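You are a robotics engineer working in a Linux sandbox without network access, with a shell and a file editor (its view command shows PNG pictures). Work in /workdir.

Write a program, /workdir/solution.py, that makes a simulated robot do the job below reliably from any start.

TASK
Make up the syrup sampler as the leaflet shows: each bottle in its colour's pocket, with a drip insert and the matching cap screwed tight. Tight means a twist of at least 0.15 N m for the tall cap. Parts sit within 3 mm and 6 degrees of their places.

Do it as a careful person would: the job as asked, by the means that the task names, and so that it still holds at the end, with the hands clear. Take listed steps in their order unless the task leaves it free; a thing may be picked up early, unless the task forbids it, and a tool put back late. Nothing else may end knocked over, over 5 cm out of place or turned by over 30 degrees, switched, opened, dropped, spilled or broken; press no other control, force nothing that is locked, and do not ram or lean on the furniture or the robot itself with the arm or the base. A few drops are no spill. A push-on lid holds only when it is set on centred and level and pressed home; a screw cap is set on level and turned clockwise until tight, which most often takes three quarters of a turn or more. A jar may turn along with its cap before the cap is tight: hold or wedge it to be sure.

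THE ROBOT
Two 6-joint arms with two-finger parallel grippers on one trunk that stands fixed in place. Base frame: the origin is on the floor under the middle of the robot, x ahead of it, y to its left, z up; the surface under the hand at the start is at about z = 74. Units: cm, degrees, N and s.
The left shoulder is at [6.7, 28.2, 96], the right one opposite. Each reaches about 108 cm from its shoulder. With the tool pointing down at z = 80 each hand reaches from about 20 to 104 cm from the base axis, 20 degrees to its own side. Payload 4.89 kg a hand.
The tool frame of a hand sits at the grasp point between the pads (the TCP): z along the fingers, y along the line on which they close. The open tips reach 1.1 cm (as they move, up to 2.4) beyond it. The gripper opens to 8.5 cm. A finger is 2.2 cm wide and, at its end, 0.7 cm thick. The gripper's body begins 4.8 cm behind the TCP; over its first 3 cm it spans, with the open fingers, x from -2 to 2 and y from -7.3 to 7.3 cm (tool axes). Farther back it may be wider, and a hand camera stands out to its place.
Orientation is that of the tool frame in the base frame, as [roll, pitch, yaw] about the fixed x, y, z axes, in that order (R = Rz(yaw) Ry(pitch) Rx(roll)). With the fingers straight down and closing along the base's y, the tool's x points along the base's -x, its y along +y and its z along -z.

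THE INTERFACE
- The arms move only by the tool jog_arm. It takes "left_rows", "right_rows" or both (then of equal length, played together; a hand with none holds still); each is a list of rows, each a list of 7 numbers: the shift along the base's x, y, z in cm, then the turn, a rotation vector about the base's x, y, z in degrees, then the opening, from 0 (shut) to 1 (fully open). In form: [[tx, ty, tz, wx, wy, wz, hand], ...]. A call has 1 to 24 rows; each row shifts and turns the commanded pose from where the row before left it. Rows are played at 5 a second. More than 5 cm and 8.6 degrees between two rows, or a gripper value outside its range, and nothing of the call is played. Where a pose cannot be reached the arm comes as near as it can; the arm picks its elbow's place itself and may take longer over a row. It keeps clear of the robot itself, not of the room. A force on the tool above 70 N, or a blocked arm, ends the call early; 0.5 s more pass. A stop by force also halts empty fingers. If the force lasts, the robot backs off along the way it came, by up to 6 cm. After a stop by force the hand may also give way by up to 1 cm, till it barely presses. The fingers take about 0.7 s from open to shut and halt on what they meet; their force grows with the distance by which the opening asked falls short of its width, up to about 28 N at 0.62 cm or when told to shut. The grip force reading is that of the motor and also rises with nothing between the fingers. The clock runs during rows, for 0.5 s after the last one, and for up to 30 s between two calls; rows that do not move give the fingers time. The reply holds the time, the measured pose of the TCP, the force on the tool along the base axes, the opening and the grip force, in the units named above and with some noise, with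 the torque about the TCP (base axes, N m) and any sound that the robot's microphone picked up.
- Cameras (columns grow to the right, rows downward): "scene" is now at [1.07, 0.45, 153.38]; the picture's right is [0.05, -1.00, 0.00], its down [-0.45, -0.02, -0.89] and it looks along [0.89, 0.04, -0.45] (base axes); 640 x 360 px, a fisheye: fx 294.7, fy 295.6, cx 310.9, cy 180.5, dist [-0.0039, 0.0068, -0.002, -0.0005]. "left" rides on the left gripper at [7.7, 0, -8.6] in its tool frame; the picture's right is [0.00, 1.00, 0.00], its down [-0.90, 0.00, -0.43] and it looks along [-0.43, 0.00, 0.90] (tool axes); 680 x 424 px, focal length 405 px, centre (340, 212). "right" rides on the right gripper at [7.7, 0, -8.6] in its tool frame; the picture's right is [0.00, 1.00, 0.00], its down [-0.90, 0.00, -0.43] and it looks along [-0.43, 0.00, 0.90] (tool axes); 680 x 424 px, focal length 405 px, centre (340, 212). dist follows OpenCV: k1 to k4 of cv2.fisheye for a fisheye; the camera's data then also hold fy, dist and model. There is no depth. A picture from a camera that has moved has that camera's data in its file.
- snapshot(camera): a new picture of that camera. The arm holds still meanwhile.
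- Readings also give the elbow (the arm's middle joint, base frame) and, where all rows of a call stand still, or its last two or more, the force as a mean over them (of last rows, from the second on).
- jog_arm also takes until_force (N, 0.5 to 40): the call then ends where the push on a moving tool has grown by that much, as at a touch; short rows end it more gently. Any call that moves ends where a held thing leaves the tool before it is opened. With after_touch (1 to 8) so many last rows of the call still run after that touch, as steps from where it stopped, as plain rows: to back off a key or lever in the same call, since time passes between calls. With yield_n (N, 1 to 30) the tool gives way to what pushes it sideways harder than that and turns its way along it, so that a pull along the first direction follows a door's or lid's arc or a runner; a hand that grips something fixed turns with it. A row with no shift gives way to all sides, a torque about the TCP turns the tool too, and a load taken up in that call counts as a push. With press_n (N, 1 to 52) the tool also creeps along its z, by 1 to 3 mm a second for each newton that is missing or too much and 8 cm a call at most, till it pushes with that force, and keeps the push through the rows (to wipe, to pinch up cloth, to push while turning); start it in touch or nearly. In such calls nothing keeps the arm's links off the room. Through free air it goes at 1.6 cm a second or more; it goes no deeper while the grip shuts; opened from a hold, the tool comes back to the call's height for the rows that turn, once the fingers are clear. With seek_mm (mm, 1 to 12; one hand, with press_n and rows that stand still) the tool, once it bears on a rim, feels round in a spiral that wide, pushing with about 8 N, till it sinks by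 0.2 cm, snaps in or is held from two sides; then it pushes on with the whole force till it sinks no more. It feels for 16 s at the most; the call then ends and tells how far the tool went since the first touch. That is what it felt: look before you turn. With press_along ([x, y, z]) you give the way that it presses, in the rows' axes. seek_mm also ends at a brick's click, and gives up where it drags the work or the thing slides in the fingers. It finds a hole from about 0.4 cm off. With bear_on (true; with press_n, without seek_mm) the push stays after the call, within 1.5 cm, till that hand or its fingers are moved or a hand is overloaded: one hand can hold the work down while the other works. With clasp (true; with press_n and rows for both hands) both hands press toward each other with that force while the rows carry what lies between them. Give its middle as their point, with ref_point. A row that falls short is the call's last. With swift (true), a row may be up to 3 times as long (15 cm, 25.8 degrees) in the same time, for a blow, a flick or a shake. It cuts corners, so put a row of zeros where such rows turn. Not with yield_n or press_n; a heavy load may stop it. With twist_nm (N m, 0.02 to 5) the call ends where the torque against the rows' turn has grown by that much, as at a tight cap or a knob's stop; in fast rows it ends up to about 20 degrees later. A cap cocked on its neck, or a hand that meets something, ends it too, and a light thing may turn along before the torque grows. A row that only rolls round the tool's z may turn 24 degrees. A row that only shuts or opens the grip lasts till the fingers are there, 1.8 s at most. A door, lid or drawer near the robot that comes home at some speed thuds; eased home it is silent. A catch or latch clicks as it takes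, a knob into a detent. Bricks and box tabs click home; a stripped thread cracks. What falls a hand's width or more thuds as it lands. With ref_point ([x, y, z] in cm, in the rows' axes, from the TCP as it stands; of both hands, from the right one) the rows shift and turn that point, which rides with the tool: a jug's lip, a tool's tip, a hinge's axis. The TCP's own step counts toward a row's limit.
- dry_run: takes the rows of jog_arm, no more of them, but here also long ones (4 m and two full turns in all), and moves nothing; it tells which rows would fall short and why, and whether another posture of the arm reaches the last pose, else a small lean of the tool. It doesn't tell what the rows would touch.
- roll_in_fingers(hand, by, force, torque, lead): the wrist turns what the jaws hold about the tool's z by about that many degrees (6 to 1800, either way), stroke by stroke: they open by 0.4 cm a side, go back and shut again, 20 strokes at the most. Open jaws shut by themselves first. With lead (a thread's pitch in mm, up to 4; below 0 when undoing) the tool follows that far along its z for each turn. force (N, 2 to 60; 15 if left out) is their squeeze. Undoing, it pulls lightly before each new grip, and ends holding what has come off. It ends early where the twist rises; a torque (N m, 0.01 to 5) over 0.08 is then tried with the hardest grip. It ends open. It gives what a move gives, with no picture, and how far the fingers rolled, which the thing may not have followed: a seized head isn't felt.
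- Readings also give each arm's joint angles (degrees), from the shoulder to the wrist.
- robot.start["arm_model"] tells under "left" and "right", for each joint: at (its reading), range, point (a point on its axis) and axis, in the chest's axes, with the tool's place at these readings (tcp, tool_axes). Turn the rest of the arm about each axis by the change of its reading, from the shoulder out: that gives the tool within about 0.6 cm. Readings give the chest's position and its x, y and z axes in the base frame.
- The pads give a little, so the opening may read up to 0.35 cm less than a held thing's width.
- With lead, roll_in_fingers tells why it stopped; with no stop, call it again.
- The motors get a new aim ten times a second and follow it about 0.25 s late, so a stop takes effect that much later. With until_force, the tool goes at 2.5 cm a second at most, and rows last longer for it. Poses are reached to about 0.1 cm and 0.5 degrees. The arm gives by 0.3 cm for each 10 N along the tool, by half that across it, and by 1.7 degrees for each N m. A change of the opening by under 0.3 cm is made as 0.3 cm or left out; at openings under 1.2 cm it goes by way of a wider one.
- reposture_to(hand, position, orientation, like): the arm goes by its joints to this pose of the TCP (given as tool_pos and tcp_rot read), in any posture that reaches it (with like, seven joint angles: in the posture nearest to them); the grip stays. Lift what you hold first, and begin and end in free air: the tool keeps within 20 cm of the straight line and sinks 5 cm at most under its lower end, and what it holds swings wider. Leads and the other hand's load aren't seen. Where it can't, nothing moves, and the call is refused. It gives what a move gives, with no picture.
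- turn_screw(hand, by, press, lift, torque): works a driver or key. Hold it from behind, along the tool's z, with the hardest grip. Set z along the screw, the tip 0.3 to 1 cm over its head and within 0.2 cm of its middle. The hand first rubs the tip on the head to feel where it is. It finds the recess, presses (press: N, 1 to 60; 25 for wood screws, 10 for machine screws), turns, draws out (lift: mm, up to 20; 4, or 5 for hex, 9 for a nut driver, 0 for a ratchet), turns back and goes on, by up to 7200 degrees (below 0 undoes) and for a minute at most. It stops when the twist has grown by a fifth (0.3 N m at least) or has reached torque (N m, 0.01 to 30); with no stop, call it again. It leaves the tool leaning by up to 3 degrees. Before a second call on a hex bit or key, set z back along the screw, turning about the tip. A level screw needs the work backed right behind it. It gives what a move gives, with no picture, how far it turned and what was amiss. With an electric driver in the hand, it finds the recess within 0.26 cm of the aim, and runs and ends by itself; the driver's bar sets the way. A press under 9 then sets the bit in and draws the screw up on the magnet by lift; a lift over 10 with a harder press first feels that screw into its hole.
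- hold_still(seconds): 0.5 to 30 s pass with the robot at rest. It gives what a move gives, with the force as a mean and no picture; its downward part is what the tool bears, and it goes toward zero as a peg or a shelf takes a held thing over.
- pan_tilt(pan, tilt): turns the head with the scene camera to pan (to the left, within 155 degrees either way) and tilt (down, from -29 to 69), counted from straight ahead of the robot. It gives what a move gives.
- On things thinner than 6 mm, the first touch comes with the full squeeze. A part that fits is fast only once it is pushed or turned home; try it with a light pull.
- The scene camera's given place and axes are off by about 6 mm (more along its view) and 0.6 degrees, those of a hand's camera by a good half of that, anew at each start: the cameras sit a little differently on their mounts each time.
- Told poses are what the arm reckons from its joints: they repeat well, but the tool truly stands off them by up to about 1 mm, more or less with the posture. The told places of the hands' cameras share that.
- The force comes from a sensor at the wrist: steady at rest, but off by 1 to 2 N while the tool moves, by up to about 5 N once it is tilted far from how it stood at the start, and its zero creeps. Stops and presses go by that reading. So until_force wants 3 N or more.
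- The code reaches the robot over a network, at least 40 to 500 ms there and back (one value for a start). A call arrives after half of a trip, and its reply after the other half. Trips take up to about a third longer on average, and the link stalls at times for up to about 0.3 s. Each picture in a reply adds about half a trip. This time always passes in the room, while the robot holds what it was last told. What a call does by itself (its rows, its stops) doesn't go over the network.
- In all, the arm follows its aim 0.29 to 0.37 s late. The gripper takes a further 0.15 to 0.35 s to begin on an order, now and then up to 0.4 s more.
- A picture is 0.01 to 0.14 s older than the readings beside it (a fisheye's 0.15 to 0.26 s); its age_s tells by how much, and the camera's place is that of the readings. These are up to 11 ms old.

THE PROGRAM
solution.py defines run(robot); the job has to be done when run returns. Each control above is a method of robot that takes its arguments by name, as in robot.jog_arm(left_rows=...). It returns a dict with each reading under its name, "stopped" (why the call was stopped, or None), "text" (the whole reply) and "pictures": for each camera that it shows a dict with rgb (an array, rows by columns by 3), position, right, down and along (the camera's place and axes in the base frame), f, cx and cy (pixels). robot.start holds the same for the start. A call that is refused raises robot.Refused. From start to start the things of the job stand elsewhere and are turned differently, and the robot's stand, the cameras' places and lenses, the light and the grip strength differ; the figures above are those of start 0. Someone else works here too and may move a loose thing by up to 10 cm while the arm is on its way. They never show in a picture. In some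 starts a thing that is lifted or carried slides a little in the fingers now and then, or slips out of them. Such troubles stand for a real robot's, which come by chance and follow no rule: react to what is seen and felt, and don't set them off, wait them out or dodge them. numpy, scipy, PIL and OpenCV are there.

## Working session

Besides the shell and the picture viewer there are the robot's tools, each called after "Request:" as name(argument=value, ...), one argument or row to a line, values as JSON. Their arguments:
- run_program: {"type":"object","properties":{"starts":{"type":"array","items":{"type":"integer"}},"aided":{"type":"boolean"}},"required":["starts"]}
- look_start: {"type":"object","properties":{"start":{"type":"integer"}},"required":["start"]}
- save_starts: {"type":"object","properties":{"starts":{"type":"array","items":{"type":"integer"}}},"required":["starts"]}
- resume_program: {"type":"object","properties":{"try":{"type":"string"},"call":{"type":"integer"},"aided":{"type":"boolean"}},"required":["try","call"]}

Start 0 reads:
time_s: 0.0
left_tool_pos: [58.85, 31.44, 106.77]
left_tcp_rot: [-180.0, 0.0, 180.0]
left_ft_force: [0.3, 0.0, -0.1]
left_wrist_torque: [0.0, 0.03, 0.01]
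left_opening: 8.51
left_finger_force: 0.1
left_joint angles: [-3.1, 5.0, 0.0, 95.8, 100.7, 90.0, -3.1]
left_elbow: [9.83, 41.51, 138.32]
right_tool_pos: [64.03, -8.16, 101.24]
right_tcp_rot: [-180.0, 0.0, -180.0]
right_ft_force: [0.1, 0.3, -0.3]
right_wrist_torque: [-0.03, 0.02, 0.0]
right_opening: 8.51
right_finger_force: 0.1
right_joint angles: [18.7, 24.7, 0.0, 78.9, 103.5, 90.0, 18.8]
right_elbow: [22.6, -35.58, 134.6]
chest position: [-0.0, 0.0, 96.0]
chest axes: [[1.0, 0.0, 0.0], [0.0, 1.0, 0.0], [0.0, 0.0, 1.0]]
head pan, tilt: [2.7, 27.0]
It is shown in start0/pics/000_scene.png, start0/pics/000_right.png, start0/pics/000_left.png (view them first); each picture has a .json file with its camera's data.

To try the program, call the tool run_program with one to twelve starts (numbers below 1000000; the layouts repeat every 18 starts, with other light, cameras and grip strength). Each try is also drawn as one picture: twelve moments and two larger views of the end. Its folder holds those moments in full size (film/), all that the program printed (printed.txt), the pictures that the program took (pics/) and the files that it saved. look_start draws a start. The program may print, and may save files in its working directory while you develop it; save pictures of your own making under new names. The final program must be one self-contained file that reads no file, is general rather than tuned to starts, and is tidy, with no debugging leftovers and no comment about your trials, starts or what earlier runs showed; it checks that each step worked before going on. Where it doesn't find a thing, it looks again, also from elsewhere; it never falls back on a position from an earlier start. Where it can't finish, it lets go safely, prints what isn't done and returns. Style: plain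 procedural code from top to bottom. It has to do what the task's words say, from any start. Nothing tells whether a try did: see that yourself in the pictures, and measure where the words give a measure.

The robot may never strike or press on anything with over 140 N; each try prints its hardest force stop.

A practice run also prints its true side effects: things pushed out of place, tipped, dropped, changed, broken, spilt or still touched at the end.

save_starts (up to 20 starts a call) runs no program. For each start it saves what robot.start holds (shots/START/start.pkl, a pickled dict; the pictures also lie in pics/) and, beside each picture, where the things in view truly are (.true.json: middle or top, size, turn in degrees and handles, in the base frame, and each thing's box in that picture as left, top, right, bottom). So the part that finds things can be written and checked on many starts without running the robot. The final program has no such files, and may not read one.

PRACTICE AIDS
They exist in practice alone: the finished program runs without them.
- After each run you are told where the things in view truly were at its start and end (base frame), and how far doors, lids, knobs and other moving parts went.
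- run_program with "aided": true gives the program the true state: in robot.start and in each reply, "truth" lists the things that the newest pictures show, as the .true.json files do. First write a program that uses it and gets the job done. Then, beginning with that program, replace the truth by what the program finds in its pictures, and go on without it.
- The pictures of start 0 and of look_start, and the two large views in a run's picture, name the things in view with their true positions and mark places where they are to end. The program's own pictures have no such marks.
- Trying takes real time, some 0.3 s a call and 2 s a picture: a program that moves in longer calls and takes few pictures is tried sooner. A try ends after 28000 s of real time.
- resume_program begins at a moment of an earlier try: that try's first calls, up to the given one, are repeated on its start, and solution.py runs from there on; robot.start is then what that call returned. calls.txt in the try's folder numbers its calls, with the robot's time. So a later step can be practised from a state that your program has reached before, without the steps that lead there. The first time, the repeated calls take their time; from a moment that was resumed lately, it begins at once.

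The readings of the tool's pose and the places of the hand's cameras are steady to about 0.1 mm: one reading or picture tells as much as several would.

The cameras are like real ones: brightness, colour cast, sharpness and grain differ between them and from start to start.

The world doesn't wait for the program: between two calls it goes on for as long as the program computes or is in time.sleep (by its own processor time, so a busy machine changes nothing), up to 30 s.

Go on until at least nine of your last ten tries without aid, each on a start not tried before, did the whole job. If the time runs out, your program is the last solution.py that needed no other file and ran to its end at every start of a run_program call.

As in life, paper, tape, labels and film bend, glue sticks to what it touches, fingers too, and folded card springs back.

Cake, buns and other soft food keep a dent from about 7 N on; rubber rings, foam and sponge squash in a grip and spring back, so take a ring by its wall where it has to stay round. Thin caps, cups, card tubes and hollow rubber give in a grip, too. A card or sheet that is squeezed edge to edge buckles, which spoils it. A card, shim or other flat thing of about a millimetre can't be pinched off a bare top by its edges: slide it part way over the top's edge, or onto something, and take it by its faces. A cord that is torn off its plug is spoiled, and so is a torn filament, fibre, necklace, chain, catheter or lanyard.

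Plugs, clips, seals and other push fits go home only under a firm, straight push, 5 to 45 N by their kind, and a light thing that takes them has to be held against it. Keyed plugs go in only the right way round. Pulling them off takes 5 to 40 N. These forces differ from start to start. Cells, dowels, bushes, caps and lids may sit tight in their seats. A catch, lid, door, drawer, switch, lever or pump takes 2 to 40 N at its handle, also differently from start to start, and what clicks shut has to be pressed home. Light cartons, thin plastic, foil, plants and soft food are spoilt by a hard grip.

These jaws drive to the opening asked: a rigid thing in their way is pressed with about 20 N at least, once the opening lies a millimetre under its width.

```bash
cd /workdir; ls -laR . | head -60; cat start0/pics/*.json; nproc; free -g; python3 -c "import cv2, scipy, numpy; print(cv2.__version__, scipy.__version__, numpy.__version__)"
```

```text
.:
total 16
drwxr-xr-x  4 agent agent 4096 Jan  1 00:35 .
drwxr-xr-x 22 root  root  4096 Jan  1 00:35 ..
drwxr-xr-x  2 agent agent 4096 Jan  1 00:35 pics
drwxr-xr-x  3 agent agent 4096 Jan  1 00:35 start0

./pics:
total 8
drwxr-xr-x 2 agent agent 4096 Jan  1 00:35 .
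drwxr-xr-x 4 agent agent 4096 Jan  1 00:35 ..

./start0:
total 12
drwxr-xr-x 3 agent agent 4096 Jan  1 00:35 .
drwxr-xr-x 4 agent agent 4096 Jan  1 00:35 ..
drwxr-xr-x 2 agent agent 4096 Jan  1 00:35 pics

./start0/pics:
total 1164
drwxr-xr-x 2 agent agent   4096 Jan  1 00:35 .
drwxr-xr-x 3 agent agent   4096 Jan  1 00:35 ..
-rw-r--r-- 1 agent agent    193 Jan  1  1970 000_left.json
-rw-r--r-- 1 agent agent 372776 Jan  1  1970 000_left.png
-rw-r--r-- 1 agent agent    192 Jan  1  1970 000_right.json
-rw-r--r-- 1 agent agent 434691 Jan  1  1970 000_right.png
-rw-r--r-- 1 agent agent    270 Jan  1  1970 000_scene.json
-rw-r--r-- 1 agent agent 352387 Jan  1  1970 000_scene.png
{"position": [51.22, 31.35, 115.39], "right": [-0.0009, 1.0, -0.0012], "down": [0.9034, 0.0013, 0.429], "along": [0.429, -0.0007, -0.9034], "f": 404.8, "cx": 340.0, "cy": 212.0, "age_s": 0.045}{"position": [56.38, -8.22, 109.94], "right": [0.0001, 1.0, -0.0], "down": [0.9033, -0.0001, 0.4291], "along": [0.4291, -0.0001, -0.9033], "f": 404.8, "cx": 340.0, "cy": 212.0, "age_s": 0.035}{"position": [1.07, 0.45, 153.38], "right": [0.0463, -0.9989, 0.0], "down": [-0.4528, -0.021, -0.8914], "along": [0.8904, 0.0413, -0.4533], "f": 294.7, "cx": 310.9, "cy": 180.5, "fy": 295.6, "dist": [-0.0039, 0.0068, -0.002, -0.0005], "model": "fisheye", "age_s": 0.226}2
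               total        used        free      shared  buff/cache   available
Mem:               3           0           3           0           0           3
Swap:              0           0           0
4.12.0 1.16.1 2.3.5
```

View /workdir/start0/pics/000_scene.png

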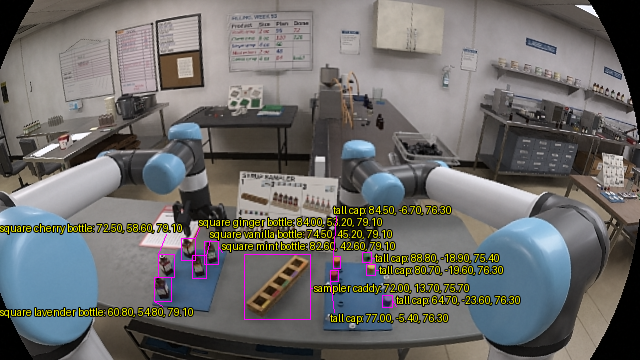

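View /workdir/start0/pics/000_right.png

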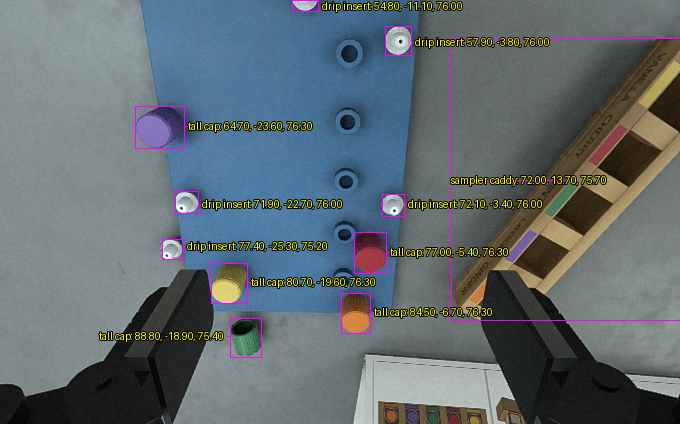

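View /workdir/start0/pics/000_left.png

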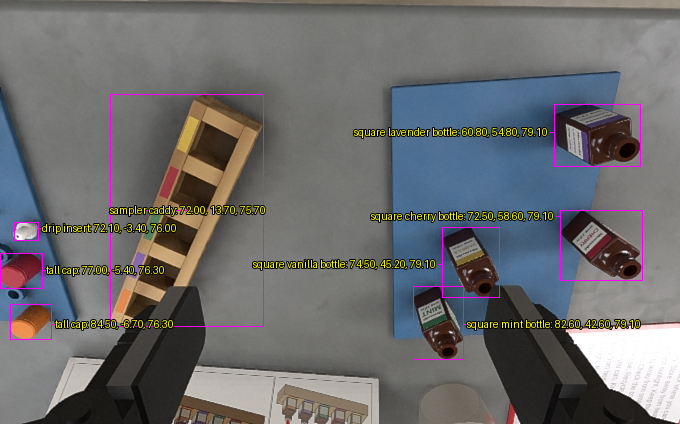

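Request:
save_starts(
  starts=[0,1,2,3,4,5,6,7,8,9,10,11,12,13,14,15,16,17],
)

```text
shots/0: start.pkl, pics/000_scene.true.json, pics/000_right.true.json, pics/000_left.true.json
shots/1: start.pkl, pics/000_scene.true.json, pics/000_right.true.json, pics/000_left.true.json
shots/2: start.pkl, pics/000_scene.true.json, pics/000_right.true.json, pics/000_left.true.json
shots/3: start.pkl, pics/000_scene.true.json, pics/000_right.true.json, pics/000_left.true.json
shots/4: start.pkl, pics/000_scene.true.json, pics/000_right.true.json, pics/000_left.true.json
shots/5: start.pkl, pics/000_scene.true.json, pics/000_right.true.json, pics/000_left.true.json
shots/6: start.pkl, pics/000_scene.true.json, pics/000_right.true.json, pics/000_left.true.json
shots/7: start.pkl, pics/000_scene.true.json, pics/000_right.true.json, pics/000_left.true.json
shots/8: start.pkl, pics/000_scene.true.json, pics/000_right.true.json, pics/000_left.true.json
shots/9: start.pkl, pics/000_scene.true.json, pics/000_right.true.json, pics/000_left.true.json
shots/10: start.pkl, pics/000_scene.true.json, pics/000_right.true.json, pics/000_left.true.json
shots/11: start.pkl, pics/000_scene.true.json, pics/000_right.true.json, pics/000_left.true.json
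shots/12: start.pkl, pics/000_scene.true.json, pics/000_right.true.json, pics/000_left.true.json
shots/13: start.pkl, pics/000_scene.true.json, pics/000_right.true.json, pics/000_left.true.json
shots/14: start.pkl, pics/000_scene.true.json, pics/000_right.true.json, pics/000_left.true.json
shots/15: start.pkl, pics/000_scene.true.json, pics/000_right.true.json, pics/000_left.true.json
shots/16: start.pkl, pics/000_scene.true.json, pics/000_right.true.json, pics/000_left.true.json
shots/17: start.pkl, pics/000_scene.true.json, pics/000_right.true.json, pics/000_left.true.json
```

```bash
cd /workdir; ls -R shots/0; cat shots/0/pics/000_scene.true.json; echo; cat shots/0/pics/000_right.true.json; echo; python3 -c "
import pickle
d=pickle.load(open('shots/0/start.pkl','rb'))
for k,v in d.items():
    if k=='pictures':
        for c,p in v.items(): print(c,{a:(b if a!='rgb' else b.shape) for a,b in p.items()})
    else: print(k,':',v)
"
```

```text
shots/0:
pics
start.pkl

shots/0/pics:
000_left.json
000_left.png
000_left.true.json
000_right.json
000_right.png
000_right.true.json
000_scene.json
000_scene.png
000_scene.true.json
{"time_s": 0.0, "things": [{"name": "sampler caddy", "centre": [72.0, 13.7, 75.7], "size": [29.2, 6.4, 3.4], "yaw": -29.0, "tilt": 0, "foot_top_z": [74.0, 77.4], "box": [244, 254, 310, 319]}, {"name": "square vanilla bottle", "centre": [74.5, 45.2, 79.1], "size": [3.6, 3.6, 8.6], "yaw": 28.0, "tilt": 0, "foot_top_z": [74.8, 83.4], "box": [192, 255, 206, 278]}, {"name": "drip insert", "centre": [71.9, -22.7, 76.0], "size": [2.0, 2.0, 2.4], "yaw": -152.0, "tilt": 0, "foot_top_z": [74.8, 77.2]}, {"name": "square cherry bottle", "centre": [72.5, 58.6, 79.1], "size": [3.6, 3.6, 8.6], "yaw": 58.0, "tilt": 0, "foot_top_z": [74.8, 83.4], "box": [158, 254, 174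, 277]}, {"name": "drip insert", "centre": [72.1, -3.4, 76.0], "size": [2.0, 2.0, 2.4], "yaw": -118.0, "tilt": 0, "foot_top_z": [74.8, 77.2]}, {"name": "square mint bottle", "centre": [82.6, 42.6, 79.1], "size": [3.6, 3.6, 8.6], "yaw": -59.0, "tilt": 0, "foot_top_z": [74.8, 83.4], "box": [204, 241, 218, 264]}, {"name": "drip insert", "centre": [77.4, -25.3, 75.2], "size": [2.0, 2.0, 2.4], "yaw": 72.0, "tilt": 0, "foot_top_z": [74.0, 76.4]}, {"name": "square lavender bottle", "centre": [60.8, 54.8, 79.1], "size": [3.6, 3.6, 8.6], "yaw": 18.0, "tilt": 0, "foot_top_z": [74.8, 83.4], "box": [154, 277, 171, 301]}, {"name": "drip insert", "centre": [57.9, -3.8, 76.0], "size": [2.0, 2.0, 2.4], "yaw": 27.0, "tilt": 0, "foot_top_z": [74.8, 77.2]}, {"name": "square ginger bottle", "centre": [84.0, 53.2, 79.1], "size": [3.6, 3.6, 8.6], "yaw": 69.0, "tilt": 0, "foot_top_z": [74.8, 83.4], "box": [181, 238, 195, 260]}, {"name": "drip insert", "centre": [54.8, -11.1, 76.0], "size": [2.0, 2.0, 2.4], "yaw": -50.0, "tilt": 0, "foot_top_z": [74.8, 77.2]}, {"name": "tall cap", "centre": [80.7, -19.6, 76.3], "size": [2.9, 2.9, 3.1], "yaw": -70.0, "tilt": 0, "foot_top_z": [74.8, 77.9], "box": [366, 264, 375, 275]}, {"name": "tall cap", "centre": [77.0, -5.4, 76.3], "size": [2.9, 2.9, 3.1], "yaw": 133.0, "tilt": 0, "foot_top_z": [74.8, 77.9], "box": [330, 270, 338, 281]}, {"name": "tall cap", "centre": [88.8, -18.9, 75.4], "size": [2.9, 2.9, 3.1], "yaw": 96.0, "tilt": 90, "foot_top_z": [73.6, 77.2], "box": [362, 252, 371, 262]}, {"name": "tall cap", "centre": [64.7, -23.6, 76.3], "size": [2.9, 2.9, 3.1], "yaw": -168.0, "tilt": 0, "foot_top_z": [74.8, 77.9], "box": [382, 295, 392, 307]}, {"name": "tall cap", "centre": [84.5, -6.7, 76.3], "size": [2.9, 2.9, 3.1], "yaw": -35.0, "tilt": 0, "foot_top_z":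 [74.8, 77.9], "box": [333, 256, 340, 268]}]}
{"time_s": 0.0, "things": [{"name": "sampler caddy", "centre": [72.0, 13.7, 75.7], "size": [29.2, 6.4, 3.4], "yaw": -29.0, "tilt": 0, "foot_top_z": [74.0, 77.4], "box": [451, 38, 680, 320]}, {"name": "square vanilla bottle", "centre": [74.5, 45.2, 79.1], "size": [3.6, 3.6, 8.6], "yaw": 28.0, "tilt": 0, "foot_top_z": [74.8, 83.4]}, {"name": "drip insert", "centre": [71.9, -22.7, 76.0], "size": [2.0, 2.0, 2.4], "yaw": -152.0, "tilt": 0, "foot_top_z": [74.8, 77.2], "box": [175, 191, 198, 213]}, {"name": "square cherry bottle", "centre": [72.5, 58.6, 79.1], "size": [3.6, 3.6, 8.6], "yaw": 58.0, "tilt": 0, "foot_top_z": [74.8, 83.4]}, {"name": "drip insert", "centre": [72.1, -3.4, 76.0], "size": [2.0, 2.0, 2.4], "yaw": -118.0, "tilt": 0, "foot_top_z": [74.8, 77.2], "box": [382, 194, 404, 216]}, {"name": "square mint bottle", "centre": [82.6, 42.6, 79.1], "size": [3.6, 3.6, 8.6], "yaw": -59.0, "tilt": 0, "foot_top_z": [74.8, 83.4]}, {"name": "drip insert", "centre": [77.4, -25.3, 75.2], "size": [2.0, 2.0, 2.4], "yaw": 72.0, "tilt": 0, "foot_top_z": [74.0, 76.4], "box": [162, 239, 183, 259]}, {"name": "square lavender bottle", "centre": [60.8, 54.8, 79.1], "size": [3.6, 3.6, 8.6], "yaw": 18.0, "tilt": 0, "foot_top_z": [74.8, 83.4]}, {"name": "drip insert", "centre": [57.9, -3.8, 76.0], "size": [2.0, 2.0, 2.4], "yaw": 27.0, "tilt": 0, "foot_top_z": [74.8, 77.2], "box": [385, 26, 411, 55]}, {"name": "square ginger bottle", "centre": [84.0, 53.2, 79.1], "size": [3.6, 3.6, 8.6], "yaw": 69.0, "tilt": 0, "foot_top_z": [74.8, 83.4]}, {"name": "drip insert", "centre": [54.8, -11.1, 76.0], "size": [2.0, 2.0, 2.4], "yaw": -50.0, "tilt": 0, "foot_top_z": [74.8, 77.2], "box": [292, 0, 318, 11]}, {"name": "tall cap", "centre": [80.7, -19.6, 76.3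], "size": [2.9, 2.9, 3.1], "yaw": -70.0, "tilt": 0, "foot_top_z": [74.8, 77.9], "box": [211, 263, 247, 303]}, {"name": "tall cap", "centre": [77.0, -5.4, 76.3], "size": [2.9, 2.9, 3.1], "yaw": 133.0, "tilt": 0, "foot_top_z": [74.8, 77.9], "box": [354, 232, 386, 273]}, {"name": "tall cap", "centre": [88.8, -18.9, 75.4], "size": [2.9, 2.9, 3.1], "yaw": 96.0, "tilt": 90, "foot_top_z": [73.6, 77.2], "box": [230, 318, 261, 357]}, {"name": "tall cap", "centre": [64.7, -23.6, 76.3], "size": [2.9, 2.9, 3.1], "yaw": -168.0, "tilt": 0, "foot_top_z": [74.8, 77.9], "box": [135, 106, 184, 148]}, {"name": "tall cap", "centre": [84.5, -6.7, 76.3], "size": [2.9, 2.9, 3.1], "yaw": -35.0, "tilt": 0, "foot_top_z": [74.8, 77.9], "box": [341, 293, 370, 333]}]}
stopped : None
text : time_s: 0.0
left_tool_pos: [58.85, 31.44, 106.77]
left_tcp_rot: [-180.0, 0.0, 180.0]
left_ft_force: [0.3, 0.0, -0.1]
left_wrist_torque: [0.0, 0.03, 0.01]
left_opening: 8.51
left_finger_force: 0.1
left_joint angles: [-3.1, 5.0, 0.0, 95.8, 100.7, 90.0, -3.1]
left_elbow: [9.83, 41.51, 138.32]
right_tool_pos: [64.03, -8.16, 101.24]
right_tcp_rot: [-180.0, 0.0, -180.0]
right_ft_force: [0.1, 0.3, -0.3]
right_wrist_torque: [-0.03, 0.02, 0.0]
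right_opening: 8.51
right_finger_force: 0.1
right_joint angles: [18.7, 24.7, 0.0, 78.9, 103.5, 90.0, 18.8]
right_elbow: [22.6, -35.58, 134.6]
chest position: [-0.0, 0.0, 96.0]
chest axes: [[1.0, 0.0, 0.0], [0.0, 1.0, 0.0], [0.0, 0.0, 1.0]]
head pan, tilt: [2.7, 27.0]
time_s : 0.0
left_tool_pos : [58.85, 31.44, 106.77]
left_tcp_rot : [-180.0, 0.0, 180.0]
left_ft_force : [0.3, 0.0, -0.1]
left_wrist_torque : [0.0, 0.03, 0.01]
left_opening : 8.51
left_finger_force : 0.1
left_joint angles : [-3.1, 5.0, 0.0, 95.8, 100.7, 90.0, -3.1]
left_elbow : [9.83, 41.51, 138.32]
right_tool_pos : [64.03, -8.16, 101.24]
right_tcp_rot : [-180.0, 0.0, -180.0]
right_ft_force : [0.1, 0.3, -0.3]
right_wrist_torque : [-0.03, 0.02, 0.0]
right_opening : 8.51
right_finger_force : 0.1
right_joint angles : [18.7, 24.7, 0.0, 78.9, 103.5, 90.0, 18.8]
right_elbow : [22.6, -35.58, 134.6]
chest position : [-0.0, 0.0, 96.0]
chest axes : [[1.0, 0.0, 0.0], [0.0, 1.0, 0.0], [0.0, 0.0, 1.0]]
head pan, tilt : [2.7, 27.0]
scene {'position': array([  1.07,   0.45, 153.38]), 'right': array([ 0.0463, -0.9989,  0.    ]), 'down': array([-0.4528, -0.021 , -0.8914]), 'along': array([ 0.8904,  0.0413, -0.4533]), 'f': 294.7, 'cx': 310.9, 'cy': 180.5, 'fy': 295.6, 'dist': array([-0.0039,  0.0068, -0.002 , -0.0005]), 'model': 'fisheye', 'age_s': 0.226, 'rgb': (360, 640, 3)}
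right {'position': array([ 56.38,  -8.22, 109.94]), 'right': array([ 1.e-04,  1.e+00, -0.e+00]), 'down': array([ 9.033e-01, -1.000e-04,  4.291e-01]), 'along': array([ 4.291e-01, -1.000e-04, -9.033e-01]), 'f': 404.8, 'cx': 340.0, 'cy': 212.0, 'age_s': 0.035, 'rgb': (424, 680, 3)}
left {'position': array([ 51.22,  31.35, 115.39]), 'right': array([-9.0e-04,  1.0e+00, -1.2e-03]), 'down': array([0.9034, 0.0013, 0.429 ]), 'along': array([ 4.290e-01, -7.000e-04, -9.034e-01]), 'f': 404.8, 'cx': 340.0, 'cy': 212.0, 'age_s': 0.045, 'rgb': (424, 680, 3)}
arm_model : {'left': {'at': [-3.12, 5.04, 0.01, 95.76, 100.74, 89.95, -3.08], 'range': [[-170.0, 170.0], [-95.0, 112.0], [0.0, 0.0], [2.0, 164.0], [-66.0, 273.0], [-170.0, 170.0], [-175.0, 175.0]], 'point': [[6.0, 42.0, 0.0], [6.75, 28.22, 0.0], [6.75, 28.22, 0.0], [9.76, 41.5, 42.34], [48.21, 43.6, 34.99], [48.91, 30.92, 34.99], [58.88, 31.46, 24.99]], 'axis': [[0.0, 0.0, -1.0], [-0.0545, 0.9985, 0.0], [0.0, 0.0, 0.0], [-0.0545, 0.9985, 0.0], [0.0545, -0.9985, 0.0], [0.9985, 0.0545, -0.0009], [0.0009, 0.0008, 1.0]], 'slides': [False, False, False, False, False, False, False], 'tcp': [58.87, 31.44, 10.78], 'tool_axes': [[-1.0, -0.0007, 0.0009], [-0.0007, 1.0, -0.0008], [-0.0009, -0.0008, -1.0]]}, 'right': {'at': [18.73, 24.67, 0.0, 78.87, 103.51, 89.98, 18.75], 'range': [[-170.0, 170.0], [-95.0, 112.0], [0.0, 0.0], [2.0, 164.0], [-66.0, 273.0], [-170.0, 170.0], [-175.0, 175.0]], 'point': [[6.0, -42.0, 0.0], [1.57, -28.93, 0.0], [1.57, -28.93, 0.0], [22.57, -35.64, 38.62], [58.67, -23.41, 29.44], [54.59, -11.38, 29.44], [64.05, -8.16, 19.44]], 'axis': [[0.0, 0.0, 1.0], [-0.3211, 0.947, 0.0], [0.0, 0.0, 0.0], [-0.3211, 0.947, 0.0], [0.3211, -0.947, 0.0], [-0.947, -0.3211, 0.0005], [-0.0006, 0.0002, -1.0]], 'slides': [False, False, False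, False, False, False, False], 'tcp': [64.04, -8.16, 5.23], 'tool_axes': [[-1.0, 0.0004, 0.0006], [0.0004, 1.0, 0.0002], [-0.0006, 0.0002, -1.0]]}}
```

```bash
cd /workdir; mkdir -p tmp; python3 -c "
import pickle,cv2,numpy as np
for g in range(3):
    ims=[]
    for s in range(g*6,g*6+6):
        d=pickle.load(open(f'shots/{s}/start.pkl','rb'))
        im=d['pictures']['scene']['rgb'][...,::-1]
        im=cv2.resize(im[150:360,110:530],None,fx=2,fy=2,interpolation=cv2.INTER_CUBIC)
        cv2.putText(im,str(s),(5,25),0,1,(0,255,255),2)
        ims.append(im)
    cv2.imwrite(f'tmp/sc{g}.png',np.vstack([np.hstack(ims[i:i+2]) for i in (0,2,4)]))
"
```

```text
(no output)
```

View /workdir/tmp/sc0.png

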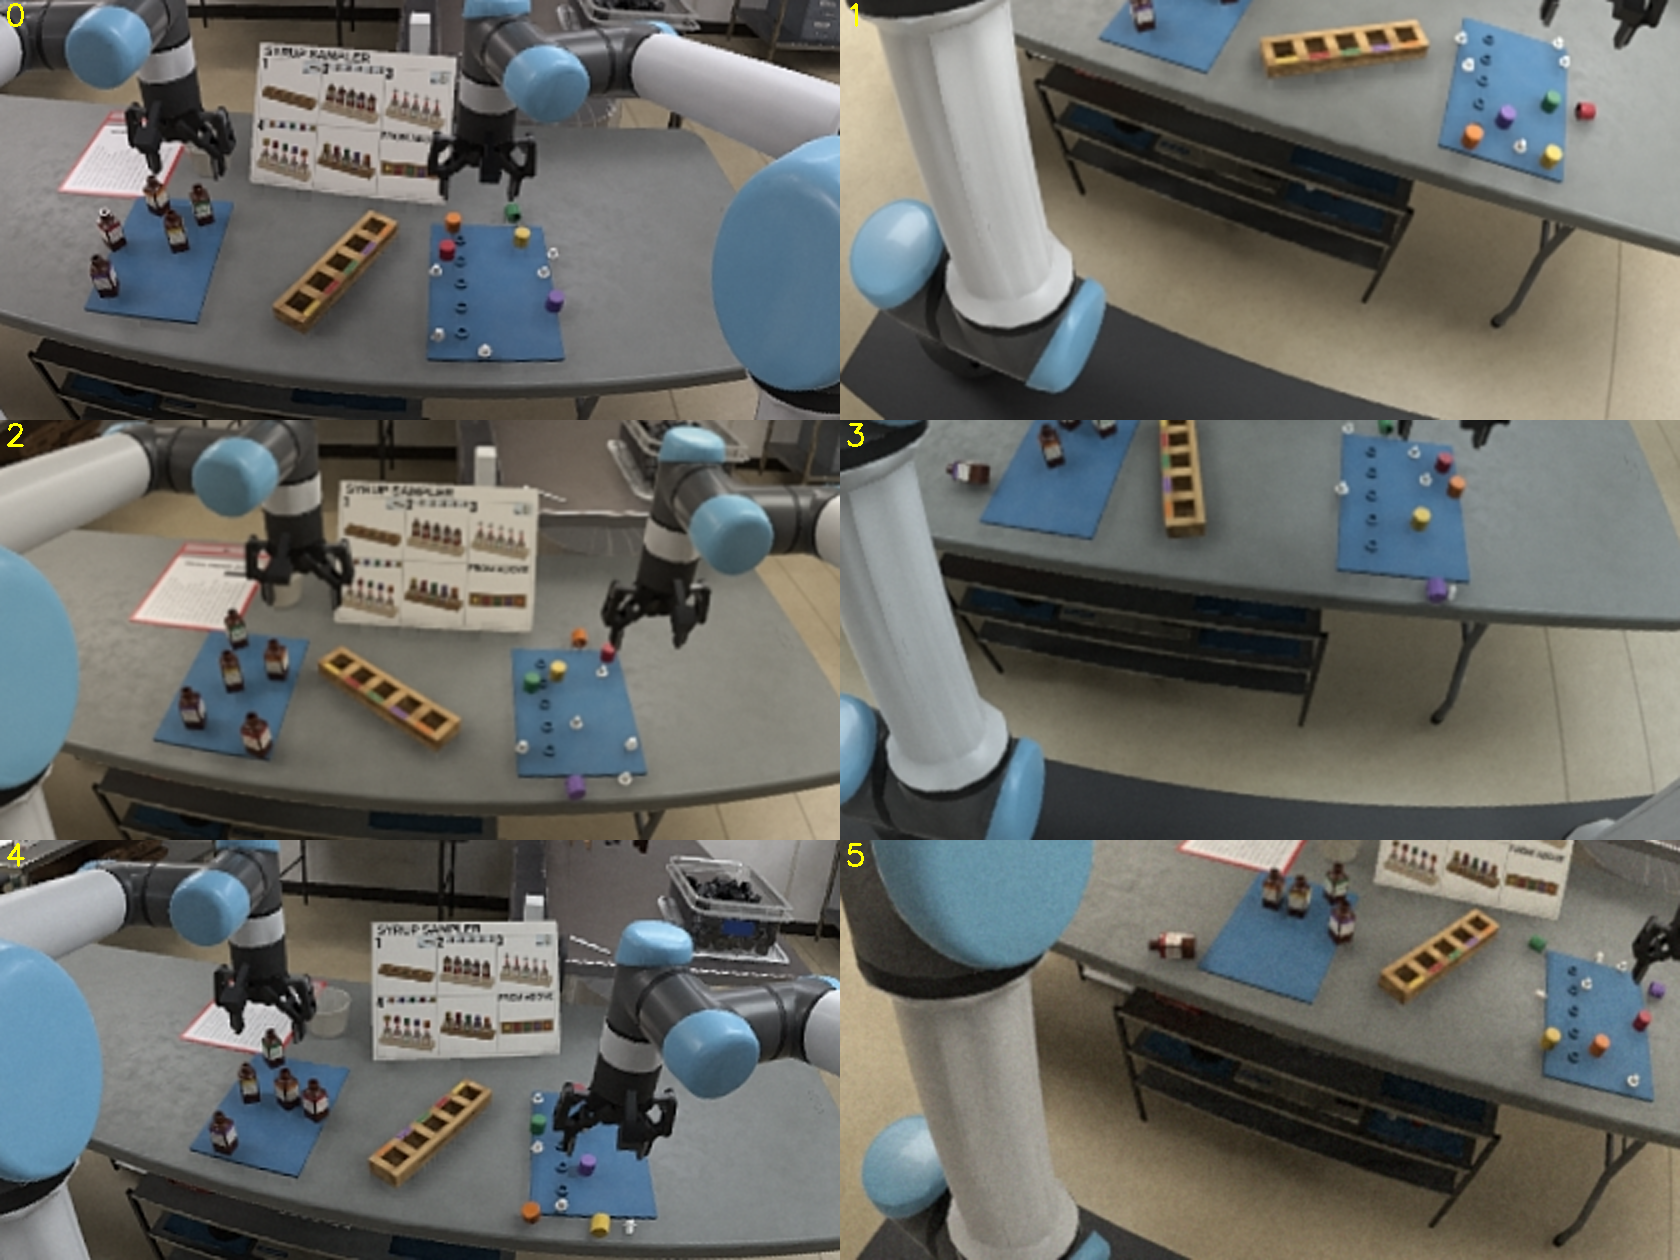

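View /workdir/tmp/sc1.png

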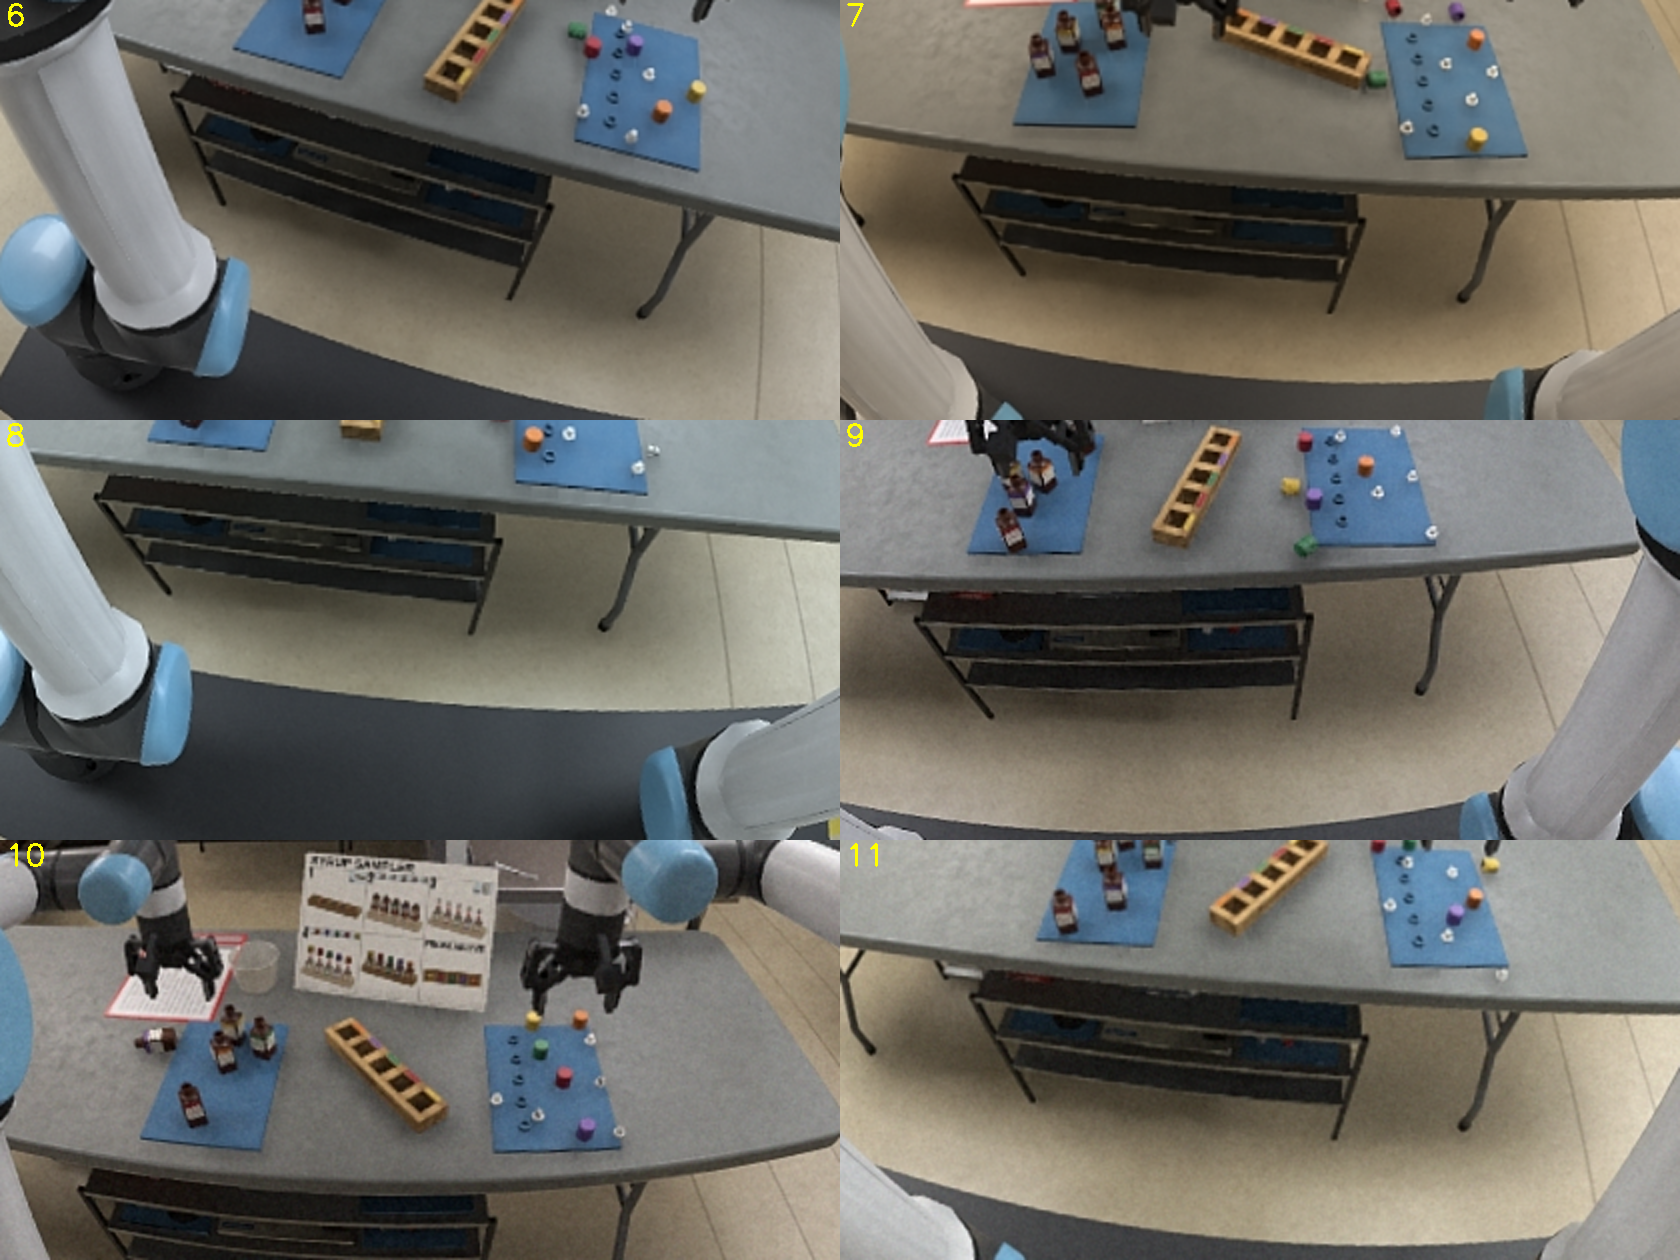

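View /workdir/tmp/sc2.png

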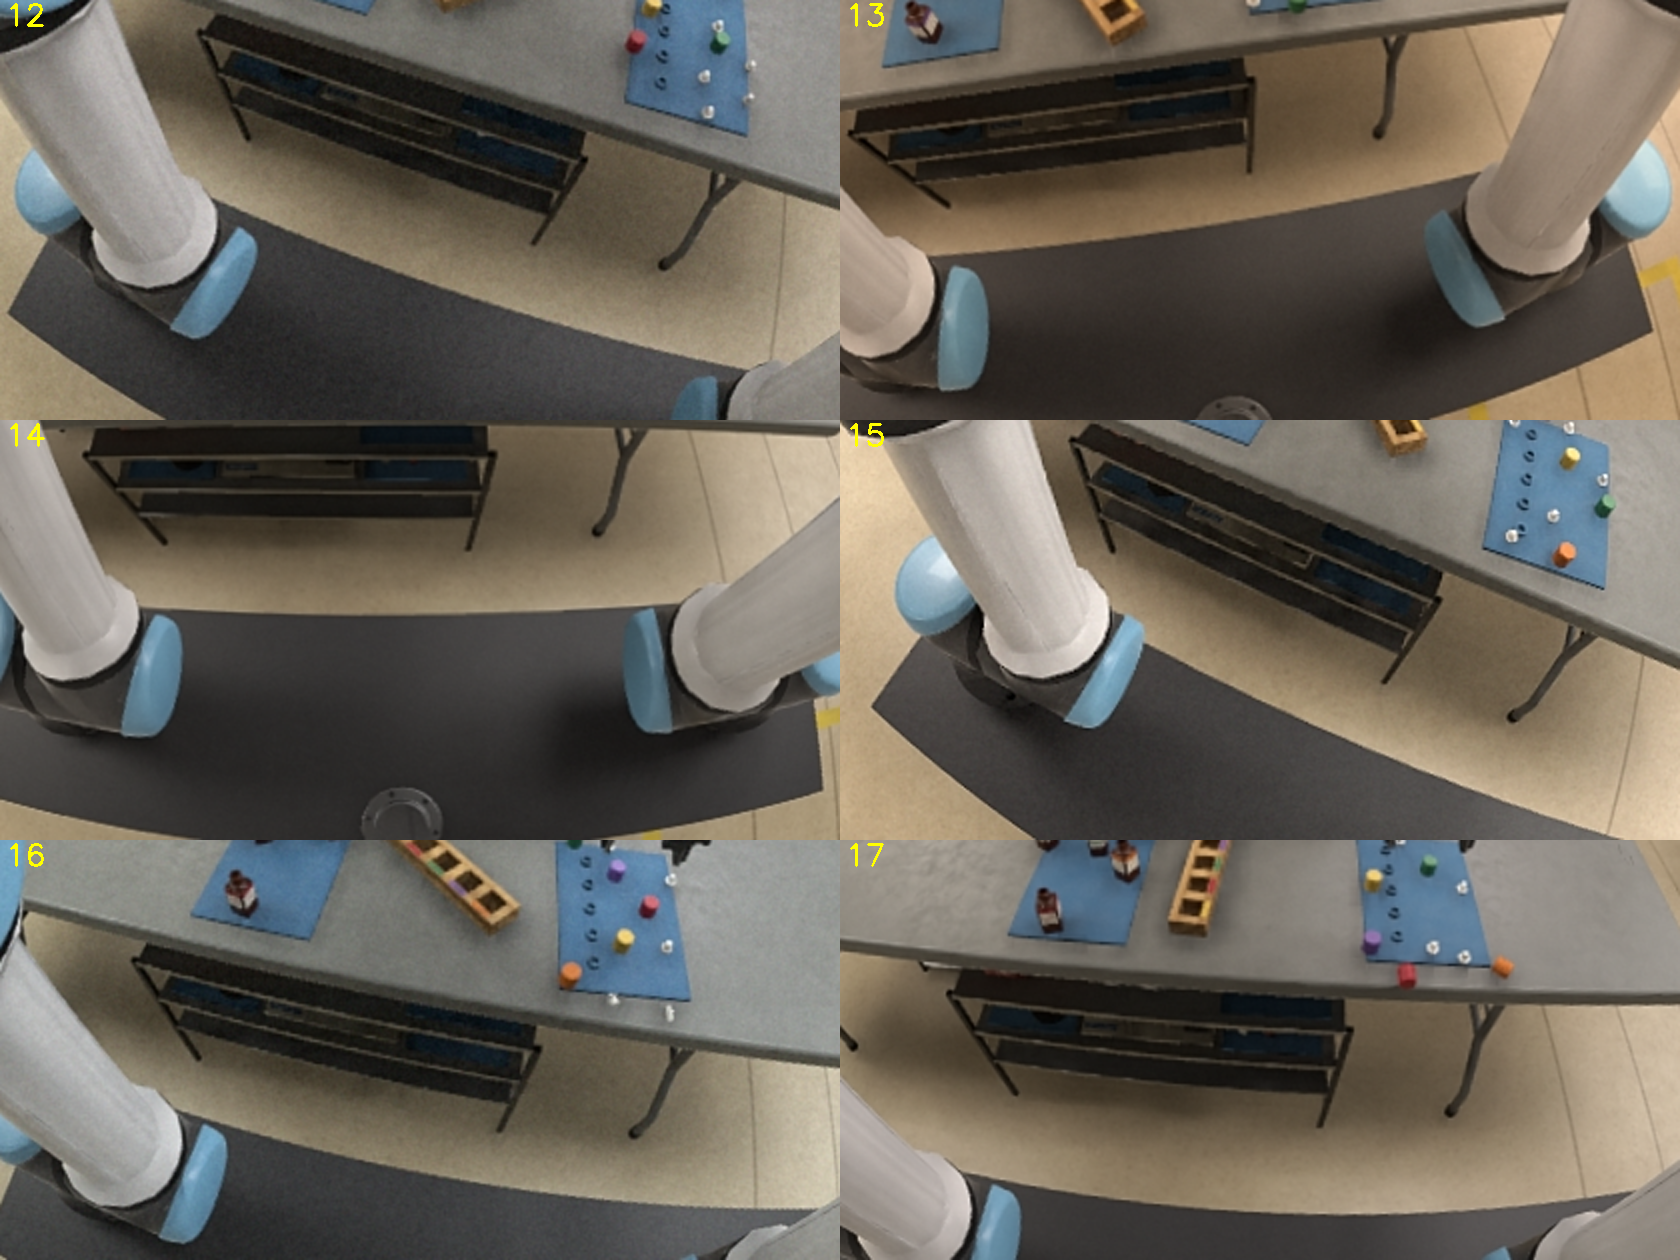

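```bash
cd /workdir; python3 -c "
import json,pickle
for s in range(18):
    d=pickle.load(open(f'shots/{s}/start.pkl','rb'))
    T={}
    for c in ('scene','left','right'):
        for t in json.load(open(f'shots/{s}/pics/000_{c}.true.json'))['things']:
            T[(t['name'],tuple(t['centre']))]=t
    print('---',s,d['left_tool_pos'],d['left_tcp_rot'],d['right_tool_pos'],d['right_tcp_rot'],d['head pan, tilt'],d['chest position'], round(d['pictures']['left']['f']),round(d['pictures']['right']['f']),len(T))
    for k in sorted(T):
        t=T[k]
        if t['tilt']!=0 or 'caddy' in t['name'] or t['foot_top_z'][0]<74.5 or 'bottle' not in t['name'] and 'cap' not in t['name'] and 'insert' not in t['name']:
            print('   ',t['name'],t['centre'],t['yaw'],t['tilt'],t['foot_top_z'], {a:b for a,b in t.items() if a not in ('name','centre','yaw','tilt','foot_top_z','box','size')})
"
```

```text
--- 0 [58.85, 31.44, 106.77] [-180.0, 0.0, 180.0] [64.03, -8.16, 101.24] [-180.0, 0.0, -180.0] [2.7, 27.0] [-0.0, 0.0, 96.0] 405 405 16
    drip insert [77.4, -25.3, 75.2] 72.0 0 [74.0, 76.4] {}
    sampler caddy [72.0, 13.7, 75.7] -29.0 0 [74.0, 77.4] {}
    tall cap [88.8, -18.9, 75.4] 96.0 90 [73.6, 77.2] {}
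--- 1 [65.56, 34.92, 99.19] [-180.0, 0.0, -180.0] [53.42, -16.76, 109.36] [179.9, 0.0, -180.0] [21.8, 47.4] [-0.02, -0.0, 96.0] 405 405 16
    sampler caddy [72.9, 12.3, 75.7] -59.0 0 [74.0, 77.4] {}
    tall cap [74.7, -32.9, 75.4] 13.0 90 [73.6, 77.2] {}
--- 2 [64.29, 19.7, 105.59] [-180.0, 0.0, -180.0] [60.85, -27.96, 102.42] [180.0, 0.0, 180.0] [4.6, 25.2] [-0.01, 0.02, 96.01] 405 405 16
    drip insert [57.5, -30.4, 75.2] -159.0 0 [74.0, 76.4] {}
    sampler caddy [75.9, 10.1, 75.7] -127.0 0 [74.0, 77.4] {}
    tall cap [56.0, -21.8, 75.4] -87.0 90 [73.6, 77.2] {}
    tall cap [93.8, -28.3, 75.4] -94.0 89 [73.9, 76.9] {}
--- 3 [70.34, 35.49, 99.72] [180.0, 0.0, -179.9] [53.65, -16.17, 104.71] [179.9, 0.1, 180.0] [7.1, 46.6] [0.01, 0.01, 95.98] 405 405 16
    drip insert [50.9, -25.3, 74.9] 57.0 111 [73.1, 76.7] {}
    drip insert [86.9, -8.6, 75.2] -89.0 0 [74.0, 76.4] {}
    sampler caddy [71.7, 21.3, 75.7] -165.0 0 [74.0, 77.4] {}
    square cherry bottle [92.9, 46.3, 75.8] 114.0 90 [74.0, 77.6] {}
    square lavender bottle [64.7, 61.6, 76.3] 177.0 90 [73.8, 78.9] {}
    tall cap [51.0, -22.9, 75.4] -85.0 90 [73.6, 77.2] {}
    tall cap [88.9, -16.0, 75.4] -83.0 90 [73.4, 77.5] {}
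--- 4 [63.98, 34.1, 106.41] [-180.0, 0.0, 180.0] [54.47, -13.23, 100.85] [-180.0, 0.0, -180.0] [11.8, 22.4] [0.01, 0.02, 95.99] 405 405 16
    cap board [80.4, -17.6, 74.9] -89.0 0 [74.0, 75.7] {}
    drip insert [62.1, -23.6, 74.9] -99.0 111 [73.3, 76.5] {}
    sampler caddy [80.8, 11.7, 75.7] 151.0 0 [74.0, 77.4] {}
    tall cap [61.8, -18.5, 75.4] 83.0 90 [73.4, 77.5] {}
    tall cap [63.1, -7.0, 76.0] -59.0 21 [73.8, 78.1] {}
--- 5 [64.83, 25.03, 109.28] [180.0, -0.1, 180.0] [63.98, -32.7, 100.17] [180.0, 0.1, -179.9] [22.8, 39.5] [-0.01, -0.02, 96.01] 405 405 16
    drip insert [82.0, -21.5, 75.0] 4.0 62 [73.3, 76.7] {}
    drip insert [97.3, -34.7, 75.0] -110.0 62 [73.2, 76.8] {}
    sampler caddy [85.1, -1.2, 75.7] -31.0 0 [74.0, 77.4] {}
    square cherry bottle [67.2, 46.5, 75.8] 169.0 90 [74.0, 77.6] {}
    tall cap [91.9, -47.9, 75.4] -9.0 90 [73.6, 77.2] {}
    tall cap [96.0, -20.3, 75.4] -27.0 90 [73.6, 77.2] {}
--- 6 [60.19, 42.08, 99.65] [-180.0, 0.0, 180.0] [55.03, -10.74, 108.1] [179.9, 0.1, 180.0] [18.0, 47.1] [-0.0, -0.0, 96.0] 405 405 16
    drip insert [87.2, -14.2, 76.0] 117.0 3 [74.8, 77.3] {}
    drip insert [91.7, -10.9, 75.2] -78.0 0 [74.0, 76.4] {}
    sampler caddy [75.5, 12.7, 75.7] -13.0 0 [74.0, 77.4] {}
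    tall cap [83.5, -4.5, 75.4] 3.0 90 [73.8, 77.1] {}
--- 7 [54.59, 12.98, 98.91] [180.0, 0.1, -180.0] [53.93, -31.93, 109.12] [179.9, 0.0, -180.0] [4.5, 45.3] [-0.0, -0.0, 96.0] 405 405 16
    sampler caddy [76.5, -1.7, 75.7] 68.0 0 [74.0, 77.4] {}
    tall cap [69.5, -17.2, 75.4] 8.0 90 [73.6, 77.2] {}
    tall cap [89.6, -35.7, 75.4] 93.0 90 [73.4, 77.5] {}
    tall cap [89.7, -22.2, 75.4] 103.0 90 [73.4, 77.5] {}
--- 8 [65.06, 36.87, 103.61] [179.9, 0.0, 180.0] [52.26, -20.31, 105.1] [180.0, 0.0, -180.0] [5.9, 55.7] [-0.01, 0.01, 95.99] 405 405 16
    drip insert [61.2, -36.3, 74.9] 126.0 111 [73.3, 76.5] {}
    drip insert [84.9, -37.4, 74.9] -39.0 111 [73.3, 76.5] {}
    sampler caddy [73.2, 12.1, 75.7] -3.0 0 [74.0, 77.4] {}
    tall cap [66.0, -9.7, 75.4] 2.0 90 [73.4, 77.5] {}
--- 9 [52.04, 20.72, 105.61] [-179.9, -0.1, -179.9] [64.79, -32.09, 107.4] [-180.0, -0.1, -180.0] [-3.1, 43.8] [-0.0, 0.0, 95.99] 405 405 16
    sampler caddy [79.6, 2.6, 75.7] -22.0 0 [74.0, 77.4] {}
    tall cap [63.3, -14.9, 75.4] 38.0 90 [73.4, 77.5] {}
    tall cap [77.7, -14.1, 75.4] -10.0 89 [73.4, 77.5] {}
--- 10 [68.34, 33.14, 100.87] [-180.0, 0.0, -180.0] [56.98, -21.85, 107.73] [180.0, 0.0, 180.0] [-1.0, 29.2] [-0.02, -0.0, 96.0] 405 405 16
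    sampler caddy [77.8, 3.2, 75.7] 37.0 0 [74.0, 77.4] {}
    square lavender bottle [83.7, 49.2, 75.8] 14.0 90 [74.0, 77.6] {}
--- 11 [52.9, 18.72, 108.72] [179.9, 0.0, -179.9] [63.51, -23.29, 101.81] [179.9, 0.2, 179.9] [4.9, 44.1] [-0.0, 0.01, 96.0] 405 405 16
    drip insert [62.9, -38.2, 75.2] -84.0 0 [74.0, 76.4] {}
    drip insert [90.2, -23.9, 76.0] 179.0 2 [74.8, 77.3] {}
    sampler caddy [82.9, 2.8, 75.7] 146.0 0 [74.0, 77.4] {}
    tall cap [92.1, -42.2, 75.4] 180.0 89 [73.9, 76.9] {}
--- 12 [56.92, 24.56, 99.61] [-179.9, 0.0, -179.9] [61.54, -25.16, 104.82] [180.0, 0.1, -179.9] [20.9, 54.7] [0.01, 0.01, 96.0] 405 405 16
    sampler caddy [73.7, 11.2, 75.7] 139.0 0 [74.0, 77.4] {}
--- 13 [63.86, 24.46, 104.37] [-180.0, 0.0, -179.9] [59.99, -19.74, 101.11] [180.0, 0.0, 180.0] [-9.9, 59.8] [-0.0, 0.01, 96.0] 405 405 16
    sampler caddy [61.4, 13.3, 75.7] 27.0 0 [74.0, 77.4] {}
    tall cap [57.8, -37.2, 75.4] -6.0 89 [73.4, 77.5] {}
--- 14 [69.66, 26.08, 102.5] [-180.0, -0.1, 180.0] [55.18, -27.32, 104.26] [-180.0, 0.0, 180.0] [0.0, 62.7] [0.0, -0.0, 95.99] 405 405 16
    drip insert [55.2, -16.2, 75.2] -4.0 0 [74.0, 76.4] {}
    drip insert [86.8, -22.4, 75.2] -52.0 0 [74.0, 76.4] {}
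    sampler caddy [75.0, 1.7, 75.7] 64.0 0 [74.0, 77.4] {}
    tall cap [86.5, -14.7, 75.4] 156.0 90 [73.4, 77.5] {}
--- 15 [59.32, 33.41, 109.1] [180.0, 0.0, 180.0] [54.64, -12.42, 108.97] [180.0, 0.0, -180.0] [27.0, 53.2] [-0.01, 0.02, 96.0] 405 405 16
    sampler caddy [76.6, 17.4, 75.7] 42.0 0 [74.0, 77.4] {}
    square lavender bottle [93.0, 39.8, 75.8] -41.0 90 [74.0, 77.6] {}
    tall cap [88.6, -14.8, 75.4] 98.0 89 [73.9, 76.9] {}
    tall cap [88.7, -7.6, 75.4] 85.0 90 [73.6, 77.2] {}
--- 16 [56.53, 27.8, 109.01] [-180.0, 0.0, -180.0] [53.49, -16.7, 101.11] [180.0, 0.0, 179.9] [12.0, 50.3] [-0.02, 0.0, 96.0] 405 405 16
    drip insert [47.1, -29.4, 74.9] 126.0 111 [73.1, 76.7] {}
    drip insert [47.9, -20.2, 75.0] 111.0 62 [73.3, 76.7] {}
    sampler caddy [68.4, 9.3, 75.7] -130.0 0 [74.0, 77.4] {}
    square lavender bottle [76.1, 55.3, 75.8] 171.0 90 [74.0, 77.6] {}
--- 17 [55.83, 27.55, 105.6] [180.0, 0.1, -180.0] [52.75, -19.02, 106.01] [-180.0, 0.0, 180.0] [2.9, 47.0] [-0.01, -0.01, 95.98] 405 405 16
    bottle board [75.8, 33.7, 74.4] -91.0 0 [74.0, 74.8] {}
    drip insert [91.5, -34.2, 75.2] 0.0 0 [74.0, 76.4] {}
    sampler caddy [77.4, 11.5, 75.7] -5.0 0 [74.0, 77.4] {}
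    tall cap [55.4, -23.2, 75.4] 89.0 90 [73.4, 77.4] {}
    tall cap [57.7, -40.7, 75.4] -39.0 90 [73.4, 77.5] {}
```

```bash
cd /workdir; python3 -c "
import pickle,cv2,numpy as np
for cam in ('left','right'):
  for g in range(2):
    ims=[]
    for s in range(g*9,g*9+9):
        d=pickle.load(open(f'shots/{s}/start.pkl','rb'))
        im=d['pictures'][cam]['rgb'][...,::-1].copy()
        cv2.putText(im,str(s),(5,25),0,1,(0,255,255),2)
        ims.append(im)
    cv2.imwrite(f'tmp/{cam}{g}.png',np.vstack([np.hstack(ims[i:i+3]) for i in (0,3,6)]))
"
```

```text
(no output)
```

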